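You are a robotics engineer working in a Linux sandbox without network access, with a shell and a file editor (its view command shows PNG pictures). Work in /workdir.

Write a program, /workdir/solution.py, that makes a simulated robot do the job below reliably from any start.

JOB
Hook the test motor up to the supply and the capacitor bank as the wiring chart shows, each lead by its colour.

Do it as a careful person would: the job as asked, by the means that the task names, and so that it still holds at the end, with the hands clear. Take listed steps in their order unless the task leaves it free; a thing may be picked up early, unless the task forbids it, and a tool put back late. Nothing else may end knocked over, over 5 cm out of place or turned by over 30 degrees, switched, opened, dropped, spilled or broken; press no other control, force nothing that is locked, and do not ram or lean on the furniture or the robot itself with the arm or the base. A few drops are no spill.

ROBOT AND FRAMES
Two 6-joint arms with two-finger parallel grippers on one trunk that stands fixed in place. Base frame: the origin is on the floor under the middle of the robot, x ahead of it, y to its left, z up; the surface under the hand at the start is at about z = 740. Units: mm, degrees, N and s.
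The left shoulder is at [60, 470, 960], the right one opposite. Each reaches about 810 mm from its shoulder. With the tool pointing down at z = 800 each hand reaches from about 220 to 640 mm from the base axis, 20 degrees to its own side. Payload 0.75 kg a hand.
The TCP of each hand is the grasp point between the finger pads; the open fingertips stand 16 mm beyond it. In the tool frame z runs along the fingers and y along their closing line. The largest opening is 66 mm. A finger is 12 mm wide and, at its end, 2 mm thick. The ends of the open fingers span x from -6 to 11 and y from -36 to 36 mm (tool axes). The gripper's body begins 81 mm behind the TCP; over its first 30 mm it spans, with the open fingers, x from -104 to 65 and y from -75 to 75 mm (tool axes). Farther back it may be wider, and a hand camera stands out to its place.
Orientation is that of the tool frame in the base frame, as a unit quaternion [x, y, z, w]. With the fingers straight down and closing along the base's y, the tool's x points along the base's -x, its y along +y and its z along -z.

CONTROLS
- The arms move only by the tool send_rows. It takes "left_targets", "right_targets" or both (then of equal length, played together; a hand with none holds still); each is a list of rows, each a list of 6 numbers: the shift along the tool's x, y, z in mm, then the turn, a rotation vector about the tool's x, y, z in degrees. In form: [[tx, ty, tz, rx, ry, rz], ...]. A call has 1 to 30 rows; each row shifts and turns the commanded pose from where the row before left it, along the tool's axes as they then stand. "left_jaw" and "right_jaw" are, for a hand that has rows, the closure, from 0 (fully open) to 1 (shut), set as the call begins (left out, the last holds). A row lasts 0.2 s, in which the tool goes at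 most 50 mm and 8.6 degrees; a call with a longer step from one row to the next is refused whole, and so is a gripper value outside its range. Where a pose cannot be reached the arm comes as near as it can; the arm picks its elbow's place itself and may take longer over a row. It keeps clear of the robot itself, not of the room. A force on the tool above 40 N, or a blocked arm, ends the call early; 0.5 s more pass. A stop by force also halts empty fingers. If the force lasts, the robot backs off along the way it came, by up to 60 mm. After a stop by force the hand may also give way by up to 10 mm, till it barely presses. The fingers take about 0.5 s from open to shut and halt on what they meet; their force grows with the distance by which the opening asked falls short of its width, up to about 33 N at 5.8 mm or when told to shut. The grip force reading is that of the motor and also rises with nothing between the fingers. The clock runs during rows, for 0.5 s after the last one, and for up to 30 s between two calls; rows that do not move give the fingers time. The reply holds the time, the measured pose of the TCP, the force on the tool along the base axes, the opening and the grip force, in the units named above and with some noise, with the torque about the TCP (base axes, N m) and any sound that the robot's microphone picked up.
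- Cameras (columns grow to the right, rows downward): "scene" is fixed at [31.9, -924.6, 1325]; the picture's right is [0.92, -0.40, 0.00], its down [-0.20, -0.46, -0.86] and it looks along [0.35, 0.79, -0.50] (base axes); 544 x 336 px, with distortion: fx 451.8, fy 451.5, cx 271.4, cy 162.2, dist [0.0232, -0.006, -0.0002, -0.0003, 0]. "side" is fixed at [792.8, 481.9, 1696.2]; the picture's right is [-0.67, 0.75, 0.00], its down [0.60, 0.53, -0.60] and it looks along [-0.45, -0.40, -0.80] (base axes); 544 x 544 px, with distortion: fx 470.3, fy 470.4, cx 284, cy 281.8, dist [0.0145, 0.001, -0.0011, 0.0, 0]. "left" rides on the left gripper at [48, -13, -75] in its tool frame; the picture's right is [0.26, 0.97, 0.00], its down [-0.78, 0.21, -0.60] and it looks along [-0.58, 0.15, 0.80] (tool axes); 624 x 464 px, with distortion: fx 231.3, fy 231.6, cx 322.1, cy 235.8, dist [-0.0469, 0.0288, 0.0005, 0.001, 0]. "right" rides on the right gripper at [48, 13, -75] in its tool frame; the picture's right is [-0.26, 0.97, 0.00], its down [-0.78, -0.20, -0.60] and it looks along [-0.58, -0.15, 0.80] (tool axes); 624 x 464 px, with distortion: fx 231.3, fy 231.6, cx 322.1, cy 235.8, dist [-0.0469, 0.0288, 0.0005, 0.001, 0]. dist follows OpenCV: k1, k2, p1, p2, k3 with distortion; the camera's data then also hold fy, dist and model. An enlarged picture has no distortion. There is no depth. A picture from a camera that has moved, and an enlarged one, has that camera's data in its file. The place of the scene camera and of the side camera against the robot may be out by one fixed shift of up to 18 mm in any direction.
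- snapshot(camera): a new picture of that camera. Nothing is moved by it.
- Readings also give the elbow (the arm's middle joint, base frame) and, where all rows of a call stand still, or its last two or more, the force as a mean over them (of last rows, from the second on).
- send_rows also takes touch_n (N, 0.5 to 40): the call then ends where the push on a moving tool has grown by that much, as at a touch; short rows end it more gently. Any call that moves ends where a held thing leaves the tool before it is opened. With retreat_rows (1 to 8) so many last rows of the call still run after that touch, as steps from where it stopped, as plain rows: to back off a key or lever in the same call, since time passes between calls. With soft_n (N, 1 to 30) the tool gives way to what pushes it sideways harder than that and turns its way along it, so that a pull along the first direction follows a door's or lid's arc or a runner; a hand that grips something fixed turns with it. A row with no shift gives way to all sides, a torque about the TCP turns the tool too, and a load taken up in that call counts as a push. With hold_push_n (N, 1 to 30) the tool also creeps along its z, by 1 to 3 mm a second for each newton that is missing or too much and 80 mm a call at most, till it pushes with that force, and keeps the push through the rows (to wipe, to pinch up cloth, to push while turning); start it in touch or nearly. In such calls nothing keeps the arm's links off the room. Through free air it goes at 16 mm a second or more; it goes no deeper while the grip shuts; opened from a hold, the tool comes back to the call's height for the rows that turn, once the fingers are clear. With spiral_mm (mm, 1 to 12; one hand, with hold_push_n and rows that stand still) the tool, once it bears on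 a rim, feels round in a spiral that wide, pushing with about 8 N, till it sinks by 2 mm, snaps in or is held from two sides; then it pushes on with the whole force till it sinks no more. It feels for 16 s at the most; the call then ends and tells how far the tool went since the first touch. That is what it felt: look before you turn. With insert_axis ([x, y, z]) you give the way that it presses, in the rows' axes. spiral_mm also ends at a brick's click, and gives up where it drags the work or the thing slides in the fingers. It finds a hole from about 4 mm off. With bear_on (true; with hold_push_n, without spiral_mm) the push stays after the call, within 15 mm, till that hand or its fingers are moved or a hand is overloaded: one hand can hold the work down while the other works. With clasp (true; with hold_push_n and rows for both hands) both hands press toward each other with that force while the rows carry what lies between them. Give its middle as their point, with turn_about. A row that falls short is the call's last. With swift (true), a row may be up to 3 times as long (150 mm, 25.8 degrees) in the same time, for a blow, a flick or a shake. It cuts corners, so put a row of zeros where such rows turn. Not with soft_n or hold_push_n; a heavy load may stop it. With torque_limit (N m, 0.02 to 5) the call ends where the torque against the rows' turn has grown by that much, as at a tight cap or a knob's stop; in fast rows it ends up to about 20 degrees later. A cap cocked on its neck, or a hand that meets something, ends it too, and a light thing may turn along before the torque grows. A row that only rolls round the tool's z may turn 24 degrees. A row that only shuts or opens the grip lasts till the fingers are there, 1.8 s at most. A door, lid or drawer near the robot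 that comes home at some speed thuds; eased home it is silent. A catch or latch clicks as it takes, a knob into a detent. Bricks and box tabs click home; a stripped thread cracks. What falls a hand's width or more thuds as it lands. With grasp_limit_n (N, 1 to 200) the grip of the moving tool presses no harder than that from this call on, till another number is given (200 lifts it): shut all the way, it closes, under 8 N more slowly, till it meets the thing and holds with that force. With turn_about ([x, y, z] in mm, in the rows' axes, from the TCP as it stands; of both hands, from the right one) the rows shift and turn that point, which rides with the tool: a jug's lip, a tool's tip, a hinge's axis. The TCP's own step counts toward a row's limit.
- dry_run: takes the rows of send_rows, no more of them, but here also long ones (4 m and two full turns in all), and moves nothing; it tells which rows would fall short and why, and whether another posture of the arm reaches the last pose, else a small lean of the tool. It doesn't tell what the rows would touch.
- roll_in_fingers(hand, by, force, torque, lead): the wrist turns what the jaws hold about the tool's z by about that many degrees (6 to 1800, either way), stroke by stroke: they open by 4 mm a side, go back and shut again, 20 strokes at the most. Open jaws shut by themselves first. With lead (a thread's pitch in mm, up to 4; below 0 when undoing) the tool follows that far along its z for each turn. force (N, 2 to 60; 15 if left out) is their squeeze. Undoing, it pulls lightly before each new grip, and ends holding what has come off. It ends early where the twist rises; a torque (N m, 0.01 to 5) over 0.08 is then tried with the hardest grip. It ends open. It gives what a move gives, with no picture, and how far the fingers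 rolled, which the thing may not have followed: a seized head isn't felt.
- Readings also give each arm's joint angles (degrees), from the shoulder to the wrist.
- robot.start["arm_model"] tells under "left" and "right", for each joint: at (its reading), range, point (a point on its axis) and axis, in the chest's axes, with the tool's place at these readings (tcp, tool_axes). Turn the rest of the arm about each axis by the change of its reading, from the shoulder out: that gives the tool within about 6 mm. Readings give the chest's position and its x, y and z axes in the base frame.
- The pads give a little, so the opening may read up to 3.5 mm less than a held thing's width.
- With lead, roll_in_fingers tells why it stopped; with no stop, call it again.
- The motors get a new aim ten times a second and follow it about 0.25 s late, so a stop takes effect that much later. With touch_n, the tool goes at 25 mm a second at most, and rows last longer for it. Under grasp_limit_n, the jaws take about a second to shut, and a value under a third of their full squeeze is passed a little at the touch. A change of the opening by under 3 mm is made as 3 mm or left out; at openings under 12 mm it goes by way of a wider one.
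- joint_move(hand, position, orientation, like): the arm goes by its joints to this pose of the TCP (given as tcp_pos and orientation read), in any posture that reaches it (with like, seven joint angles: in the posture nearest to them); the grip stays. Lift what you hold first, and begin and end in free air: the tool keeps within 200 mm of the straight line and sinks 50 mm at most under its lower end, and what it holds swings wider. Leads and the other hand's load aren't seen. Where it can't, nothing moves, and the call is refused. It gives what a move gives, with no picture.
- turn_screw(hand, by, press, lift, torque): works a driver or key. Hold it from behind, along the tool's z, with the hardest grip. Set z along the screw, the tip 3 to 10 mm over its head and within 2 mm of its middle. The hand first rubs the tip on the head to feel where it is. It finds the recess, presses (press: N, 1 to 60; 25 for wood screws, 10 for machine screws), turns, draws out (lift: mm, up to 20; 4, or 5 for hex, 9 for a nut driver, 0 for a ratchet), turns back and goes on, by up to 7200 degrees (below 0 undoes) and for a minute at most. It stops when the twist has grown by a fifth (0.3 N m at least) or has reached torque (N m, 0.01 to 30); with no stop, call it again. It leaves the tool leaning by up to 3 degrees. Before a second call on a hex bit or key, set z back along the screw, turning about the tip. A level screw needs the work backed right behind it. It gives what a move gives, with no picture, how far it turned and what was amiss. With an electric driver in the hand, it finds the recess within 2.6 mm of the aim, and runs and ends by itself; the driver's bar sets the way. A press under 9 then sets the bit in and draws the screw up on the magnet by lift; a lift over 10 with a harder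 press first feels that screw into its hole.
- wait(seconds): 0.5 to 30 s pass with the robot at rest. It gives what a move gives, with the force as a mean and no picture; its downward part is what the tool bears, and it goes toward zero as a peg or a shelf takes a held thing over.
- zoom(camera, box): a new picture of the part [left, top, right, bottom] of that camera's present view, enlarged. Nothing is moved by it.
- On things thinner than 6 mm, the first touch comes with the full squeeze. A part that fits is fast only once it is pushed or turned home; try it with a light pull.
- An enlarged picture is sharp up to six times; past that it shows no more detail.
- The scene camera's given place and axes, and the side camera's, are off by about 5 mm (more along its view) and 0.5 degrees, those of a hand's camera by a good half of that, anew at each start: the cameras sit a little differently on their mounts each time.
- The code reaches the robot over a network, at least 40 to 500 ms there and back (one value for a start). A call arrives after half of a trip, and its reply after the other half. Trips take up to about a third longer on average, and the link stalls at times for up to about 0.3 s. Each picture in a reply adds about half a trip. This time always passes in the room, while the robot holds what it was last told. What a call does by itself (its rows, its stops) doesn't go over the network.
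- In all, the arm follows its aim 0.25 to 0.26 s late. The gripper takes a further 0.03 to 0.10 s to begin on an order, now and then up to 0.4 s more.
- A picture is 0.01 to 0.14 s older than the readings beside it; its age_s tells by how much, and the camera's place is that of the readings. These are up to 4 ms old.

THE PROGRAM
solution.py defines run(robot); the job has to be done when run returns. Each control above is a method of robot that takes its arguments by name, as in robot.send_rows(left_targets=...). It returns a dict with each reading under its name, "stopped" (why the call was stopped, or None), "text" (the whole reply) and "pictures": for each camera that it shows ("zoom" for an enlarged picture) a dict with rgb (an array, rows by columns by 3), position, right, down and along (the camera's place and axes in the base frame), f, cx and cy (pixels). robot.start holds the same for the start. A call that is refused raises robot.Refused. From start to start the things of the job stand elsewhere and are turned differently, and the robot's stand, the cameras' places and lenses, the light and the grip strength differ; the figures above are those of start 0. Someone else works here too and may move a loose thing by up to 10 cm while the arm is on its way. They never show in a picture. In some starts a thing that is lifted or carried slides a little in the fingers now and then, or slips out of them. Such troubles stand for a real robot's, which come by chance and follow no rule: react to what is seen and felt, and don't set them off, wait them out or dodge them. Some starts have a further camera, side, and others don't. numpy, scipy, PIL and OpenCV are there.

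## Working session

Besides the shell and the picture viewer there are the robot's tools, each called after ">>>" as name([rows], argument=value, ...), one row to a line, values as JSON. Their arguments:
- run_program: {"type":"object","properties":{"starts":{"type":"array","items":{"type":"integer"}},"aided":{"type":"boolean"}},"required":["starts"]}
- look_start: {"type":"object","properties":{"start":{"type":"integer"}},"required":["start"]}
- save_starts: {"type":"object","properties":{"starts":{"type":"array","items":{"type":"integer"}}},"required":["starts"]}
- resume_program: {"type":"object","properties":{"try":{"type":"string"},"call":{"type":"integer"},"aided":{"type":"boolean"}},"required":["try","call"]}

Start 0 reads:
clock: 0.0
left_tcp_pos: [329.6, 127.3, 1055.9]
left_orientation: [0.002, 1.0, 0.005, -0.004]
left_wrist_force: [0.9, -0.6, -0.1]
left_ft_torque: [0.0, 0.02, 0.02]
left_finger_gap: 66.0
left_gripper_force: 0.2
left_joint angles: [51.8, 16.0, 0.0, 69.6, 0.1, 95.3, 51.5]
left_elbow: [146.1, 360.1, 1232.0]
right_tcp_pos: [273.0, -93.9, 1068.6]
right_orientation: [-0.002, 1.0, -0.007, -0.003]
right_wrist_force: [0.4, 0.2, 0.3]
right_ft_torque: [0.03, -0.01, 0.0]
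right_finger_gap: 66.0
right_gripper_force: 0.1
right_joint angles: [60.5, 15.5, 0.0, 67.8, 0.0, 97.7, 60.2]
right_elbow: [128.0, -350.0, 1233.1]
chest position: [-0.1, -0.1, 960.0]
chest axes: [[1.0, 0.0, 0.0], [0.0, 1.0, 0.0], [0.0, 0.0, 1.0]]
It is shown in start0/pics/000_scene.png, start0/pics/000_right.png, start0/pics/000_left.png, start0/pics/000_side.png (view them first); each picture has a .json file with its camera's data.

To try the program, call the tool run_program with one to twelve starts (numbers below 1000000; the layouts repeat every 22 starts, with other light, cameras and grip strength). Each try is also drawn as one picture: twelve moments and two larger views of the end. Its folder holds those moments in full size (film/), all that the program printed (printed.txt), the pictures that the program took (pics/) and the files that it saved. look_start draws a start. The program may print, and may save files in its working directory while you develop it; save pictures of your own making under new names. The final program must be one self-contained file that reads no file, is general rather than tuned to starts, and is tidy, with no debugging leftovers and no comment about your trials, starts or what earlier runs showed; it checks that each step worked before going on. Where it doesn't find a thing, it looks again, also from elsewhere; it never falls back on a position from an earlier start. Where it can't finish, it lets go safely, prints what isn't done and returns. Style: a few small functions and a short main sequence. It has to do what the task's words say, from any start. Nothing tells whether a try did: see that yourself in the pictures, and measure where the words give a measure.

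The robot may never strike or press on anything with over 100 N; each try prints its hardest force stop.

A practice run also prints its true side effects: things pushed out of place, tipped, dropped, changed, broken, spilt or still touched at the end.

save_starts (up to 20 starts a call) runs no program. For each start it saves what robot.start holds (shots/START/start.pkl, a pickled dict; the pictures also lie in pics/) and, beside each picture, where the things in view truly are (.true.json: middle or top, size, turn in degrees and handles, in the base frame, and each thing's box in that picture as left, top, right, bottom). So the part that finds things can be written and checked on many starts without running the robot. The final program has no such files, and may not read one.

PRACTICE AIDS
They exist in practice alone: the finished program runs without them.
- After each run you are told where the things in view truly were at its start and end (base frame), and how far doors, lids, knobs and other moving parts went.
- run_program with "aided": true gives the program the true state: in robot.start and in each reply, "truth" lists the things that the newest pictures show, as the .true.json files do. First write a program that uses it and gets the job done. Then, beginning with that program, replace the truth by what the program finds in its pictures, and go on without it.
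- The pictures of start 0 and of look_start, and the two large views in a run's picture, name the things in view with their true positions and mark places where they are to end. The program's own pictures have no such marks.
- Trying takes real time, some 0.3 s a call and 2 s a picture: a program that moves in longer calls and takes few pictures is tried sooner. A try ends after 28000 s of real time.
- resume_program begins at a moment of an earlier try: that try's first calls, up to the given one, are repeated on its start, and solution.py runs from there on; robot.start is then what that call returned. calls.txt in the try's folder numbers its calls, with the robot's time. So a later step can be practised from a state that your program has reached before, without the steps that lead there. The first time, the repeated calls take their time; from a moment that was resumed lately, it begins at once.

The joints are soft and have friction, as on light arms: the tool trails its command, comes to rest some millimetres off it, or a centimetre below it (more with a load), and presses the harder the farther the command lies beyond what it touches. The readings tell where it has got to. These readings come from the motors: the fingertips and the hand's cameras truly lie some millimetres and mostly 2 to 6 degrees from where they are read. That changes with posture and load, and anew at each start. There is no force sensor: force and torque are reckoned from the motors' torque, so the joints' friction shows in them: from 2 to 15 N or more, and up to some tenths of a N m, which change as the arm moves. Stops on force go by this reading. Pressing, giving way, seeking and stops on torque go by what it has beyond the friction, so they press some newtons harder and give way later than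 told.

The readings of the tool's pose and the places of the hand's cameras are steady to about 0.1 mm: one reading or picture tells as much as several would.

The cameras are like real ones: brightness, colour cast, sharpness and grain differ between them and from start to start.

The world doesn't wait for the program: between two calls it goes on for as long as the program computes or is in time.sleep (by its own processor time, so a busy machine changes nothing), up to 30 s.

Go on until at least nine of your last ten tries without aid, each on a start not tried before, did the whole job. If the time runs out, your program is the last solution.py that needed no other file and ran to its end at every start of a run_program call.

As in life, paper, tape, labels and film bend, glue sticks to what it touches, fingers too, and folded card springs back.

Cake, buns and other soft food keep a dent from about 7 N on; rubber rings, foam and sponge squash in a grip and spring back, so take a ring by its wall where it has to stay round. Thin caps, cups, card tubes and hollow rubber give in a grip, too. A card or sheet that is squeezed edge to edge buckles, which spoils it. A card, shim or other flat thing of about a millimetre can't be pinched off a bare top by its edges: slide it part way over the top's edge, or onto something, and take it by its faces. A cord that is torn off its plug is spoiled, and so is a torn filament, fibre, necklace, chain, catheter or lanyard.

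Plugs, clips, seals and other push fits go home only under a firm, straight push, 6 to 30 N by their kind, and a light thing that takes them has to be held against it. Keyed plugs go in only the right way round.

```bash
cd /workdir; ls -laR . | head -50; cat start0/pics/*.json; nproc; free -g; python3 -V
```

```text
.:
total 16
drwxr-xr-x  4 agent agent 4096 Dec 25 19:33 .
drwxr-xr-x 22 root  root  4096 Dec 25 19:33 ..
drwxr-xr-x  2 agent agent 4096 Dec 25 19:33 pics
drwxr-xr-x  3 agent agent 4096 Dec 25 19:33 start0

./pics:
total 8
drwxr-xr-x 2 agent agent 4096 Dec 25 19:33 .
drwxr-xr-x 4 agent agent 4096 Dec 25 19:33 ..

./start0:
total 12
drwxr-xr-x 3 agent agent 4096 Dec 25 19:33 .
drwxr-xr-x 4 agent agent 4096 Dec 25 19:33 ..
drwxr-xr-x 2 agent agent 4096 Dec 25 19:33 pics

./start0/pics:
total 1548
drwxr-xr-x 2 agent agent   4096 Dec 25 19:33 .
drwxr-xr-x 3 agent agent   4096 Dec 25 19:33 ..
-rw-r--r-- 1 agent agent    273 Jan  1  1970 000_left.json
-rw-r--r-- 1 agent agent 424248 Jan  1  1970 000_left.png
-rw-r--r-- 1 agent agent    274 Jan  1  1970 000_right.json
-rw-r--r-- 1 agent agent 404537 Jan  1  1970 000_right.png
-rw-r--r-- 1 agent agent    274 Jan  1  1970 000_scene.json
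-rw-r--r-- 1 agent agent 271275 Jan  1  1970 000_scene.png
-rw-r--r-- 1 agent agent    269 Jan  1  1970 000_side.json
-rw-r--r-- 1 agent agent 452285 Jan  1  1970 000_side.png
{"position": [282.5, 113.4, 1130.9], "right": [-0.2523, 0.9675, 0.0128], "down": [0.7825, 0.1962, 0.5908], "along": [0.5691, 0.1592, -0.8067], "f": 231.3, "cx": 322.1, "cy": 235.8, "fy": 231.6, "dist": [-0.0469, 0.0288, 0.0005, 0.001, 0], "model": "radial", "age_s": 0.053}{"position": [225.8, -80.9, 1142.1], "right": [0.2521, 0.9676, -0.0164], "down": [0.7816, -0.1935, 0.593], "along": [0.5706, -0.1623, -0.8051], "f": 231.3, "cx": 322.1, "cy": 235.8, "fy": 231.6, "dist": [-0.0469, 0.0288, 0.0005, 0.001, 0], "model": "radial", "age_s": 0.026}{"position": [31.9, -924.6, 1325.0], "right": [0.9155, -0.4023, 0.0], "down": [-0.2019, -0.4596, -0.8649], "along": [0.3479, 0.7918, -0.502], "f": 451.8, "cx": 271.4, "cy": 162.2, "fy": 451.5, "dist": [0.0232, -0.006, -0.0002, -0.0003, 0], "model": "radial", "age_s": 0.034}{"position": [792.8, 481.9, 1696.2], "right": [-0.6651, 0.7467, 0.0], "down": [0.5991, 0.5336, -0.5969], "along": [-0.4457, -0.397, -0.8023], "f": 470.3, "cx": 284.0, "cy": 281.8, "fy": 470.4, "dist": [0.0145, 0.001, -0.0011, 0.0, 0], "model": "radial", "age_s": 0.046}2
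               total        used        free      shared  buff/cache   available
Mem:               3           0           3           0           0           3
Swap:              0           0           0
Python 3.13.15
```

View /workdir/start0/pics/000_scene.png

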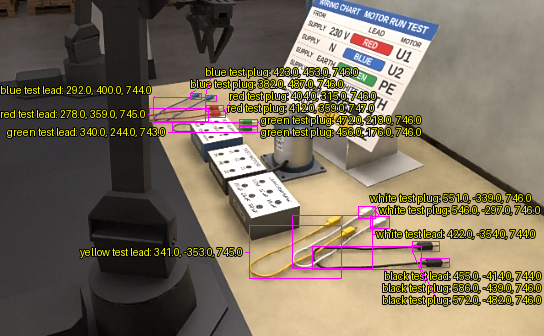

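View /workdir/start0/pics/000_right.png

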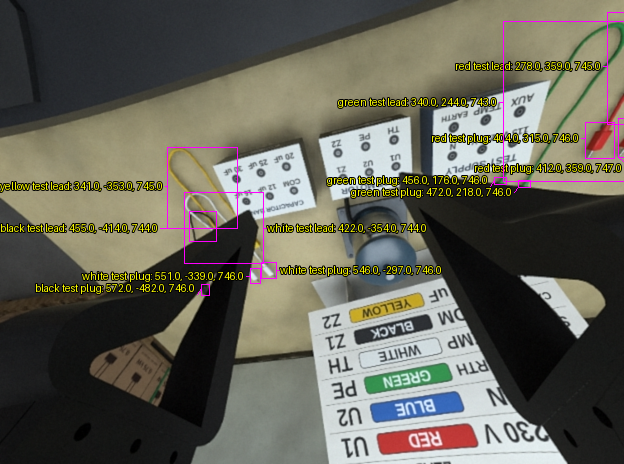

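View /workdir/start0/pics/000_left.png

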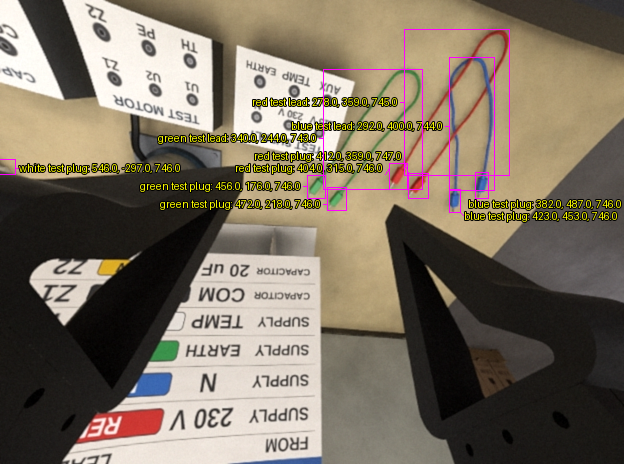

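View /workdir/start0/pics/000_side.png

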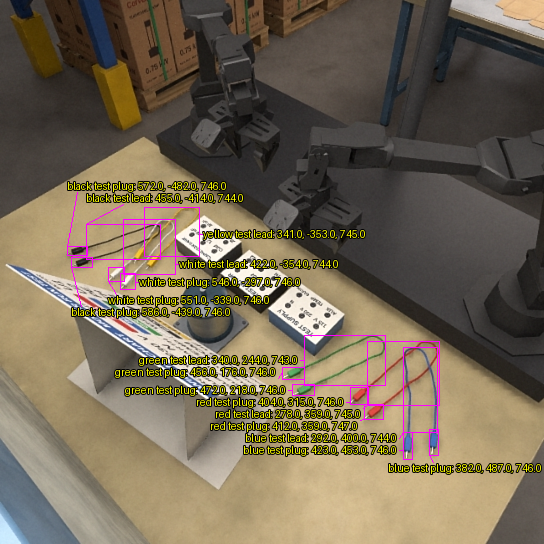

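>>> save_starts(starts=[0,1,2,3,4,5,6,7,8,9,10,11,12,13,14,15,16,17,18,19])

```text
shots/0: start.pkl, pics/000_scene.true.json, pics/000_right.true.json, pics/000_left.true.json, pics/000_side.true.json
shots/1: start.pkl, pics/000_scene.true.json, pics/000_right.true.json, pics/000_left.true.json, pics/000_side.true.json
shots/2: start.pkl, pics/000_scene.true.json, pics/000_right.true.json, pics/000_left.true.json, pics/000_side.true.json
shots/3: start.pkl, pics/000_scene.true.json, pics/000_right.true.json, pics/000_left.true.json, pics/000_side.true.json
shots/4: start.pkl, pics/000_scene.true.json, pics/000_right.true.json, pics/000_left.true.json, pics/000_side.true.json
shots/5: start.pkl, pics/000_scene.true.json, pics/000_right.true.json, pics/000_left.true.json, pics/000_side.true.json
shots/6: start.pkl, pics/000_scene.true.json, pics/000_right.true.json, pics/000_left.true.json, pics/000_side.true.json
shots/7: start.pkl, pics/000_scene.true.json, pics/000_right.true.json, pics/000_left.true.json, pics/000_side.true.json
shots/8: start.pkl, pics/000_scene.true.json, pics/000_right.true.json, pics/000_left.true.json, pics/000_side.true.json
shots/9: start.pkl, pics/000_scene.true.json, pics/000_right.true.json, pics/000_left.true.json, pics/000_side.true.json
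shots/10: start.pkl, pics/000_scene.true.json, pics/000_right.true.json, pics/000_left.true.json, pics/000_side.true.json
shots/11: start.pkl, pics/000_scene.true.json, pics/000_right.true.json, pics/000_left.true.json, pics/000_side.true.json
shots/12: start.pkl, pics/000_scene.true.json, pics/000_right.true.json, pics/000_left.true.json, pics/000_side.true.json
shots/13: start.pkl, pics/000_scene.true.json, pics/000_right.true.json, pics/000_left.true.json, pics/000_side.true.json
shots/14: start.pkl, pics/000_scene.true.json, pics/000_right.true.json, pics/000_left.true.json, pics/000_side.true.json
shots/15: start.pkl, pics/000_scene.true.json, pics/000_right.true.json, pics/000_left.true.json, pics/000_side.true.json
shots/16: start.pkl, pics/000_scene.true.json, pics/000_right.true.json, pics/000_left.true.json, pics/000_side.true.json
shots/17: start.pkl, pics/000_scene.true.json, pics/000_right.true.json, pics/000_left.true.json, pics/000_side.true.json
shots/18: start.pkl, pics/000_scene.true.json, pics/000_right.true.json, pics/000_left.true.json, pics/000_side.true.json
shots/19: start.pkl, pics/000_scene.true.json, pics/000_right.true.json, pics/000_left.true.json, pics/000_side.true.json
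```

>>> save_starts(starts=[20,21,22,23,24,25,44,45])

```text
shots/20: start.pkl, pics/000_scene.true.json, pics/000_right.true.json, pics/000_left.true.json, pics/000_side.true.json
shots/21: start.pkl, pics/000_scene.true.json, pics/000_right.true.json, pics/000_left.true.json, pics/000_side.true.json
shots/22: start.pkl, pics/000_scene.true.json, pics/000_right.true.json, pics/000_left.true.json, pics/000_side.true.json
shots/23: start.pkl, pics/000_scene.true.json, pics/000_right.true.json, pics/000_left.true.json, pics/000_side.true.json
shots/24: start.pkl, pics/000_scene.true.json, pics/000_right.true.json, pics/000_left.true.json, pics/000_side.true.json
shots/25: start.pkl, pics/000_scene.true.json, pics/000_right.true.json, pics/000_left.true.json, pics/000_side.true.json
shots/44: start.pkl, pics/000_scene.true.json, pics/000_right.true.json, pics/000_left.true.json, pics/000_side.true.json
shots/45: start.pkl, pics/000_scene.true.json, pics/000_right.true.json, pics/000_left.true.json, pics/000_side.true.json
```

```bash
cd /workdir; ls -R shots/0; cat shots/0/pics/000_side.true.json; echo; cat shots/0/pics/000_scene.true.json; python3 -c "
import pickle
s=pickle.load(open('shots/0/start.pkl','rb'))
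for k,v in s.items():
    if k=='pictures':
        for c,p in v.items(): print(c,{a:(b if a!='rgb' else b.shape) for a,b in p.items()})
    else: print(k,repr(v))
"; pip list 2>/dev/null; fc-list | head
```

```text
shots/0:
pics
start.pkl

shots/0/pics:
000_left.json
000_left.png
000_left.true.json
000_right.json
000_right.png
000_right.true.json
000_scene.json
000_scene.png
000_scene.true.json
000_side.json
000_side.png
000_side.true.json
{"time_s": 0.0, "things": [{"name": "red test lead", "centre": [278.0, 359.0, 745.0], "corners": [[375.0, 320.0, 746.0], [383.0, 366.0, 747.0], [192.0, 385.0, 743.0], [190.0, 353.0, 746.0]], "top_z": 747.0, "box": [367, 341, 439, 405]}, {"name": "red test plug", "centre": [412.0, 359.0, 747.0], "size": [13.0, 13.0, 42.0], "yaw": -103.0, "tilt": 90, "foot_top_z": [740.0, 753.0], "box": [364, 404, 383, 419]}, {"name": "red test plug", "centre": [404.0, 315.0, 746.0], "size": [13.0, 13.0, 42.0], "yaw": -98.0, "tilt": 90, "foot_top_z": [740.0, 753.0], "box": [350, 387, 368, 404]}, {"name": "blue test lead", "centre": [292.0, 400.0, 744.0], "corners": [[235.0, 333.0, 742.0], [397.0, 440.0, 747.0], [356.0, 475.0, 746.0], [214.0, 357.0, 743.0]], "top_z": 747.0, "box": [403, 347, 437, 432]}, {"name": "blue test plug", "centre": [382.0, 487.0, 746.0], "size": [13.0, 13.0, 42.0], "yaw": -65.0, "tilt": 90, "foot_top_z": [740.0, 753.0], "box": [429, 429, 438, 455]}, {"name": "blue test plug", "centre": [423.0, 453.0, 746.0], "size": [13.0, 13.0, 42.0], "yaw": -62.0, "tilt": 90, "foot_top_z": [740.0, 753.0], "box": [403, 432, 412, 459]}, {"name": "green test lead", "centre": [340.0, 244.0, 743.0], "corners": [[428.0, 186.0, 746.0], [444.0, 228.0, 746.0], [268.0, 292.0, 742.0], [254.0, 255.0, 742.0]], "top_z": 746.0, "box": [304, 335, 385, 385]},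 {"name": "green test plug", "centre": [472.0, 218.0, 746.0], "size": [13.0, 13.0, 42.0], "yaw": -111.0, "tilt": 90, "foot_top_z": [740.0, 753.0], "box": [292, 384, 314, 395]}, {"name": "green test plug", "centre": [456.0, 176.0, 746.0], "size": [13.0, 13.0, 42.0], "yaw": -111.0, "tilt": 90, "foot_top_z": [740.0, 753.0], "box": [282, 367, 304, 379]}, {"name": "white test lead", "centre": [422.0, -354.0, 744.0], "corners": [[345.0, -398.0, 748.0], [522.0, -343.0, 746.0], [518.0, -305.0, 747.0], [332.0, -369.0, 742.0]], "top_z": 749.0, "box": [123, 219, 175, 274]}, {"name": "white test plug", "centre": [546.0, -297.0, 746.0], "size": [13.0, 13.0, 42.0], "yaw": -74.0, "tilt": 90, "foot_top_z": [740.0, 753.0], "box": [120, 273, 135, 289]}, {"name": "white test plug", "centre": [551.0, -339.0, 746.0], "size": [13.0, 13.0, 42.0], "yaw": -80.0, "tilt": 90, "foot_top_z": [740.0, 753.0], "box": [108, 267, 124, 281]}, {"name": "black test lead", "centre": [455.0, -414.0, 744.0], "corners": [[545.0, -471.0, 747.0], [559.0, -429.0, 746.0], [382.0, -367.0, 749.0], [368.0, -399.0, 745.0]], "top_z": 750.0, "box": [86, 224, 160, 259]}, {"name": "black test plug", "centre": [586.0, -439.0, 746.0], "size": [13.0, 13.0, 42.0], "yaw": -110.0, "tilt": 90, "foot_top_z": [740.0, 753.0], "box": [71, 257, 92, 267]}, {"name": "black test plug", "centre": [572.0, -482.0, 746.0], "size": [13.0, 13.0, 42.0], "yaw": -111.0, "tilt": 90, "foot_top_z": [740.0, 753.0], "box": [67, 246, 87, 255]}, {"name": "yellow test lead", "centre": [341.0, -353.0, 745.0], "corners": [[268.0, -390.0, 745.0], [445.0, -352.0, 751.0], [436.0, -306.0, 747.0], [254.0, -351.0, 742.0]], "top_z": 753.0, "box": [144, 207, 199, 256]}]}
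{"time_s": 0.0, "things": [{"name": "red test lead", "centre": [278.0, 359.0, 745.0], "corners": [[375.0, 320.0, 746.0], [383.0, 366.0, 747.0], [192.0, 385.0, 743.0], [190.0, 353.0, 746.0]], "top_z": 747.0, "box": [149, 108, 208, 121]}, {"name": "red test plug", "centre": [412.0, 359.0, 747.0], "size": [13.0, 13.0, 42.0], "yaw": -103.0, "tilt": 90, "foot_top_z": [740.0, 753.0], "box": [206, 105, 223, 111]}, {"name": "red test plug", "centre": [404.0, 315.0, 746.0], "size": [13.0, 13.0, 42.0], "yaw": -98.0, "tilt": 90, "foot_top_z": [740.0, 753.0], "box": [208, 111, 225, 117]}, {"name": "blue test lead", "centre": [292.0, 400.0, 744.0], "corners": [[235.0, 333.0, 742.0], [397.0, 440.0, 747.0], [356.0, 475.0, 746.0], [214.0, 357.0, 743.0]], "top_z": 747.0, "box": [153, 97, 205, 122]}, {"name": "blue test plug", "centre": [382.0, 487.0, 746.0], "size": [13.0, 13.0, 42.0], "yaw": -65.0, "tilt": 90, "foot_top_z": [740.0, 753.0], "box": [190, 93, 201, 99]}, {"name": "blue test plug", "centre": [423.0, 453.0, 746.0], "size": [13.0, 13.0, 42.0], "yaw": -62.0, "tilt": 90, "foot_top_z": [740.0, 753.0], "box": [205, 95, 216, 101]}, {"name": "green test lead", "centre": [340.0, 244.0, 743.0], "corners": [[428.0, 186.0, 746.0], [444.0, 228.0, 746.0], [268.0, 292.0, 742.0], [254.0, 255.0, 742.0]], "top_z": 746.0, "box": [172, 122, 239, 132]}, {"name": "green test plug", "centre": [472.0, 218.0, 746.0], "size": [13.0, 13.0, 42.0], "yaw": -111.0, "tilt": 90, "foot_top_z": [740.0, 753.0], "box": [239, 119, 257, 125]}, {"name": "green test plug", "centre": [456.0, 176.0, 746.0], "size": [13.0, 13.0, 42.0], "yaw": -111.0, "tilt": 90, "foot_top_z": [740.0, 753.0], "box": [239, 126, 257, 132]}, {"name": "white test lead", "centre": [422.0, -354.0, 744.0], "corners": [[345.0, -398.0, 748.0],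 [522.0, -343.0, 746.0], [518.0, -305.0, 747.0], [332.0, -369.0, 742.0]], "top_z": 749.0, "box": [292, 215, 372, 268]}, {"name": "white test plug", "centre": [546.0, -297.0, 746.0], "size": [13.0, 13.0, 42.0], "yaw": -74.0, "tilt": 90, "foot_top_z": [740.0, 753.0], "box": [358, 206, 375, 218]}, {"name": "white test plug", "centre": [551.0, -339.0, 746.0], "size": [13.0, 13.0, 42.0], "yaw": -80.0, "tilt": 90, "foot_top_z": [740.0, 753.0], "box": [370, 216, 389, 228]}, {"name": "black test lead", "centre": [455.0, -414.0, 744.0], "corners": [[545.0, -471.0, 747.0], [559.0, -429.0, 746.0], [382.0, -367.0, 749.0], [368.0, -399.0, 745.0]], "top_z": 750.0, "box": [312, 246, 421, 269]}, {"name": "black test plug", "centre": [586.0, -439.0, 746.0], "size": [13.0, 13.0, 42.0], "yaw": -110.0, "tilt": 90, "foot_top_z": [740.0, 753.0], "box": [412, 241, 439, 251]}, {"name": "black test plug", "centre": [572.0, -482.0, 746.0], "size": [13.0, 13.0, 42.0], "yaw": -111.0, "tilt": 90, "foot_top_z": [740.0, 753.0], "box": [420, 258, 449, 267]}, {"name": "yellow test lead", "centre": [341.0, -353.0, 745.0], "corners": [[268.0, -390.0, 745.0], [445.0, -352.0, 751.0], [436.0, -306.0, 747.0], [254.0, -351.0, 742.0]], "top_z": 753.0, "box": [249, 225, 341, 278]}]}stopped None
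text 'clock: 0.0\nleft_tcp_pos: [329.6, 127.3, 1055.9]\nleft_orientation: [0.002, 1.0, 0.005, -0.004]\nleft_wrist_force: [0.9, -0.6, -0.1]\nleft_ft_torque: [0.0, 0.02, 0.02]\nleft_finger_gap: 66.0\nleft_gripper_force: 0.2\nleft_joint angles: [51.8, 16.0, 0.0, 69.6, 0.1, 95.3, 51.5]\nleft_elbow: [146.1, 360.1, 1232.0]\nright_tcp_pos: [273.0, -93.9, 1068.6]\nright_orientation: [-0.002, 1.0, -0.007, -0.003]\nright_wrist_force: [0.4, 0.2, 0.3]\nright_ft_torque: [0.03, -0.01, 0.0]\nright_finger_gap: 66.0\nright_gripper_force: 0.1\nright_joint angles: [60.5, 15.5, 0.0, 67.8, 0.0, 97.7, 60.2]\nright_elbow: [128.0, -350.0, 1233.1]\nchest position: [-0.1, -0.1, 960.0]\nchest axes: [[1.0, 0.0, 0.0], [0.0, 1.0, 0.0], [0.0, 0.0, 1.0]]'
clock 0.0
left_tcp_pos [329.6, 127.3, 1055.9]
left_orientation [0.002, 1.0, 0.005, -0.004]
left_wrist_force [0.9, -0.6, -0.1]
left_ft_torque [0.0, 0.02, 0.02]
left_finger_gap 66.0
left_gripper_force 0.2
left_joint angles [51.8, 16.0, 0.0, 69.6, 0.1, 95.3, 51.5]
left_elbow [146.1, 360.1, 1232.0]
right_tcp_pos [273.0, -93.9, 1068.6]
right_orientation [-0.002, 1.0, -0.007, -0.003]
right_wrist_force [0.4, 0.2, 0.3]
right_ft_torque [0.03, -0.01, 0.0]
right_finger_gap 66.0
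right_gripper_force 0.1
right_joint angles [60.5, 15.5, 0.0, 67.8, 0.0, 97.7, 60.2]
right_elbow [128.0, -350.0, 1233.1]
chest position [-0.1, -0.1, 960.0]
chest axes [[1.0, 0.0, 0.0], [0.0, 1.0, 0.0], [0.0, 0.0, 1.0]]
scene {'position': array([  31.9, -924.6, 1325. ]), 'right': array([ 0.9155, -0.4023,  0.    ]), 'down': array([-0.2019, -0.4596, -0.8649]), 'along': array([ 0.3479,  0.7918, -0.502 ]), 'f': 451.8, 'cx': 271.4, 'cy': 162.2, 'fy': 451.5, 'dist': array([ 0.0232, -0.006 , -0.0002, -0.0003,  0.    ]), 'model': 'radial', 'age_s': 0.034, 'rgb': (336, 544, 3)}
right {'position': array([ 225.8,  -80.9, 1142.1]), 'right': array([ 0.2521,  0.9676, -0.0164]), 'down': array([ 0.7816, -0.1935,  0.593 ]), 'along': array([ 0.5706, -0.1623, -0.8051]), 'f': 231.3, 'cx': 322.1, 'cy': 235.8, 'fy': 231.6, 'dist': array([-0.0469,  0.0288,  0.0005,  0.001 ,  0.    ]), 'model': 'radial', 'age_s': 0.026, 'rgb': (464, 624, 3)}
left {'position': array([ 282.5,  113.4, 1130.9]), 'right': array([-0.2523,  0.9675,  0.0128]), 'down': array([0.7825, 0.1962, 0.5908]), 'along': array([ 0.5691,  0.1592, -0.8067]), 'f': 231.3, 'cx': 322.1, 'cy': 235.8, 'fy': 231.6, 'dist': array([-0.0469,  0.0288,  0.0005,  0.001 ,  0.    ]), 'model': 'radial', 'age_s': 0.053, 'rgb': (464, 624, 3)}
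side {'position': array([ 792.8,  481.9, 1696.2]), 'right': array([-0.6651,  0.7467,  0.    ]), 'down': array([ 0.5991,  0.5336, -0.5969]), 'along': array([-0.4457, -0.397 , -0.8023]), 'f': 470.3, 'cx': 284.0, 'cy': 281.8, 'fy': 470.4, 'dist': array([ 0.0145,  0.001 , -0.0011,  0.    ,  0.    ]), 'model': 'radial', 'age_s': 0.046, 'rgb': (544, 544, 3)}
arm_model {'left': {'at': [51.79, 15.96, 0.0, 69.55, 0.06, 95.31, 51.55], 'range': [[-175.0, 175.0], [-104.0, 70.0], [0.0, 0.0], [2.0, 178.0], [-175.0, 175.0], [-105.0, 126.0], [-175.0, 175.0]], 'point': [[60.0, 470.0, -48.1], [60.0, 470.0, 0.0], [60.0, 470.0, 0.0], [146.4, 360.2, 272.1], [269.7, 203.5, 287.7], [331.4, 125.2, 295.6], [330.4, 126.3, 190.8]], 'axis': [[0.0, 0.0, -1.0], [0.7858, 0.6185, 0.0], [0.0, 0.0, 0.0], [0.7858, 0.6185, 0.0], [-0.6166, 0.7834, -0.0783], [0.7858, 0.6184, -0.001], [0.0096, -0.0107, 0.9999]], 'slides': [False, False, False, False, False, False, False], 'tcp': [329.5, 127.3, 95.8], 'tool_axes': [[-1.0, 0.0035, 0.0089], [0.0036, 0.9999, 0.0106], [-0.0088, 0.0107, -0.9999]]}, 'right': {'at': [60.5, 15.47, 0.0, 67.79, -0.04, 97.68, 60.21], 'range': [[-175.0, 175.0], [-104.0, 70.0], [0.0, 0.0], [2.0, 178.0], [-175.0, 175.0], [-105.0, 126.0], [-175.0, 175.0]], 'point': [[60.0, -470.0, -48.0], [60.0, -470.0, 0.0], [60.0, -470.0, 0.0], [127.7, -350.4, 273.2], [225.5, -177.5, 296.7], [274.4, -91.1, 308.4], [273.6, -92.6, 203.7]], 'axis': [[0.0, 0.0, 1.0], [-0.8703, 0.4925, 0.0], [0.0, 0.0, 0.0], [-0.8703, 0.4925, 0.0], [0.4891, 0.8643, 0.1172], [-0.8703, 0.4925, -0.0007], [-0.0076, -0.0147, -0.9999]], 'slides': [False, False, False, False, False, False, False], 'tcp': [273.0, -94.0, 108.7], 'tool_axes': [[-1.0, -0.004, 0.0068], [-0.0041, 0.9999, -0.0147], [-0.0068, -0.0147, -0.9999]]}}bash: fc-list: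 command not found
```

View /workdir/shots/0/pics/000_scene.png

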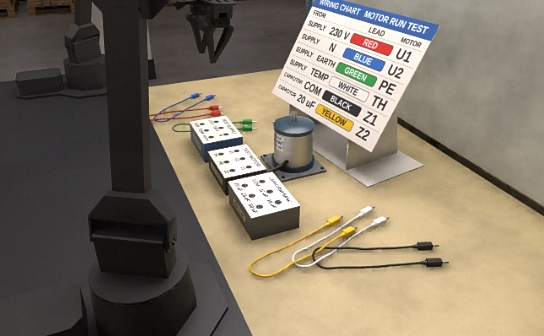

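```bash
cd /workdir; mkdir -p v; cat > mont.py <<'E'
import cv2, numpy as np, sys
def mont(ims, cols, scale=1.0, labels=None):
    ims=[cv2.resize(i,None,fx=scale,fy=scale,interpolation=cv2.INTER_AREA if scale<1 else cv2.INTER_CUBIC) if scale!=1 else i.copy() for i in ims]
    h=max(i.shape[0] for i in ims); w=max(i.shape[1] for i in ims)
    rows=(len(ims)+cols-1)//cols
    o=np.zeros((rows*h,cols*w,3),np.uint8)
    for k,i in enumerate(ims):
        if i.ndim==2: i=cv2.cvtColor(i,cv2.COLOR_GRAY2BGR)
        if labels: cv2.putText(i,str(labels[k]),(3,16),0,0.55,(0,255,255),2)
        o[k//cols*h:k//cols*h+i.shape[0],k%cols*w:k%cols*w+i.shape[1]]=i
    return o
E
python3 -c "
from mont import *
for a,S in enumerate([range(1,13),range(13,25)]):
    cv2.imwrite(f'v/scene{a}.png',mont([cv2.imread(f'shots/{s}/pics/000_scene.png') for s in S],3,1,list(S)))
    cv2.imwrite(f'v/side{a}.png',mont([cv2.imread(f'shots/{s}/pics/000_side.png') for s in S],4,0.8,list(S)))
"
```

```text
(no output)
```

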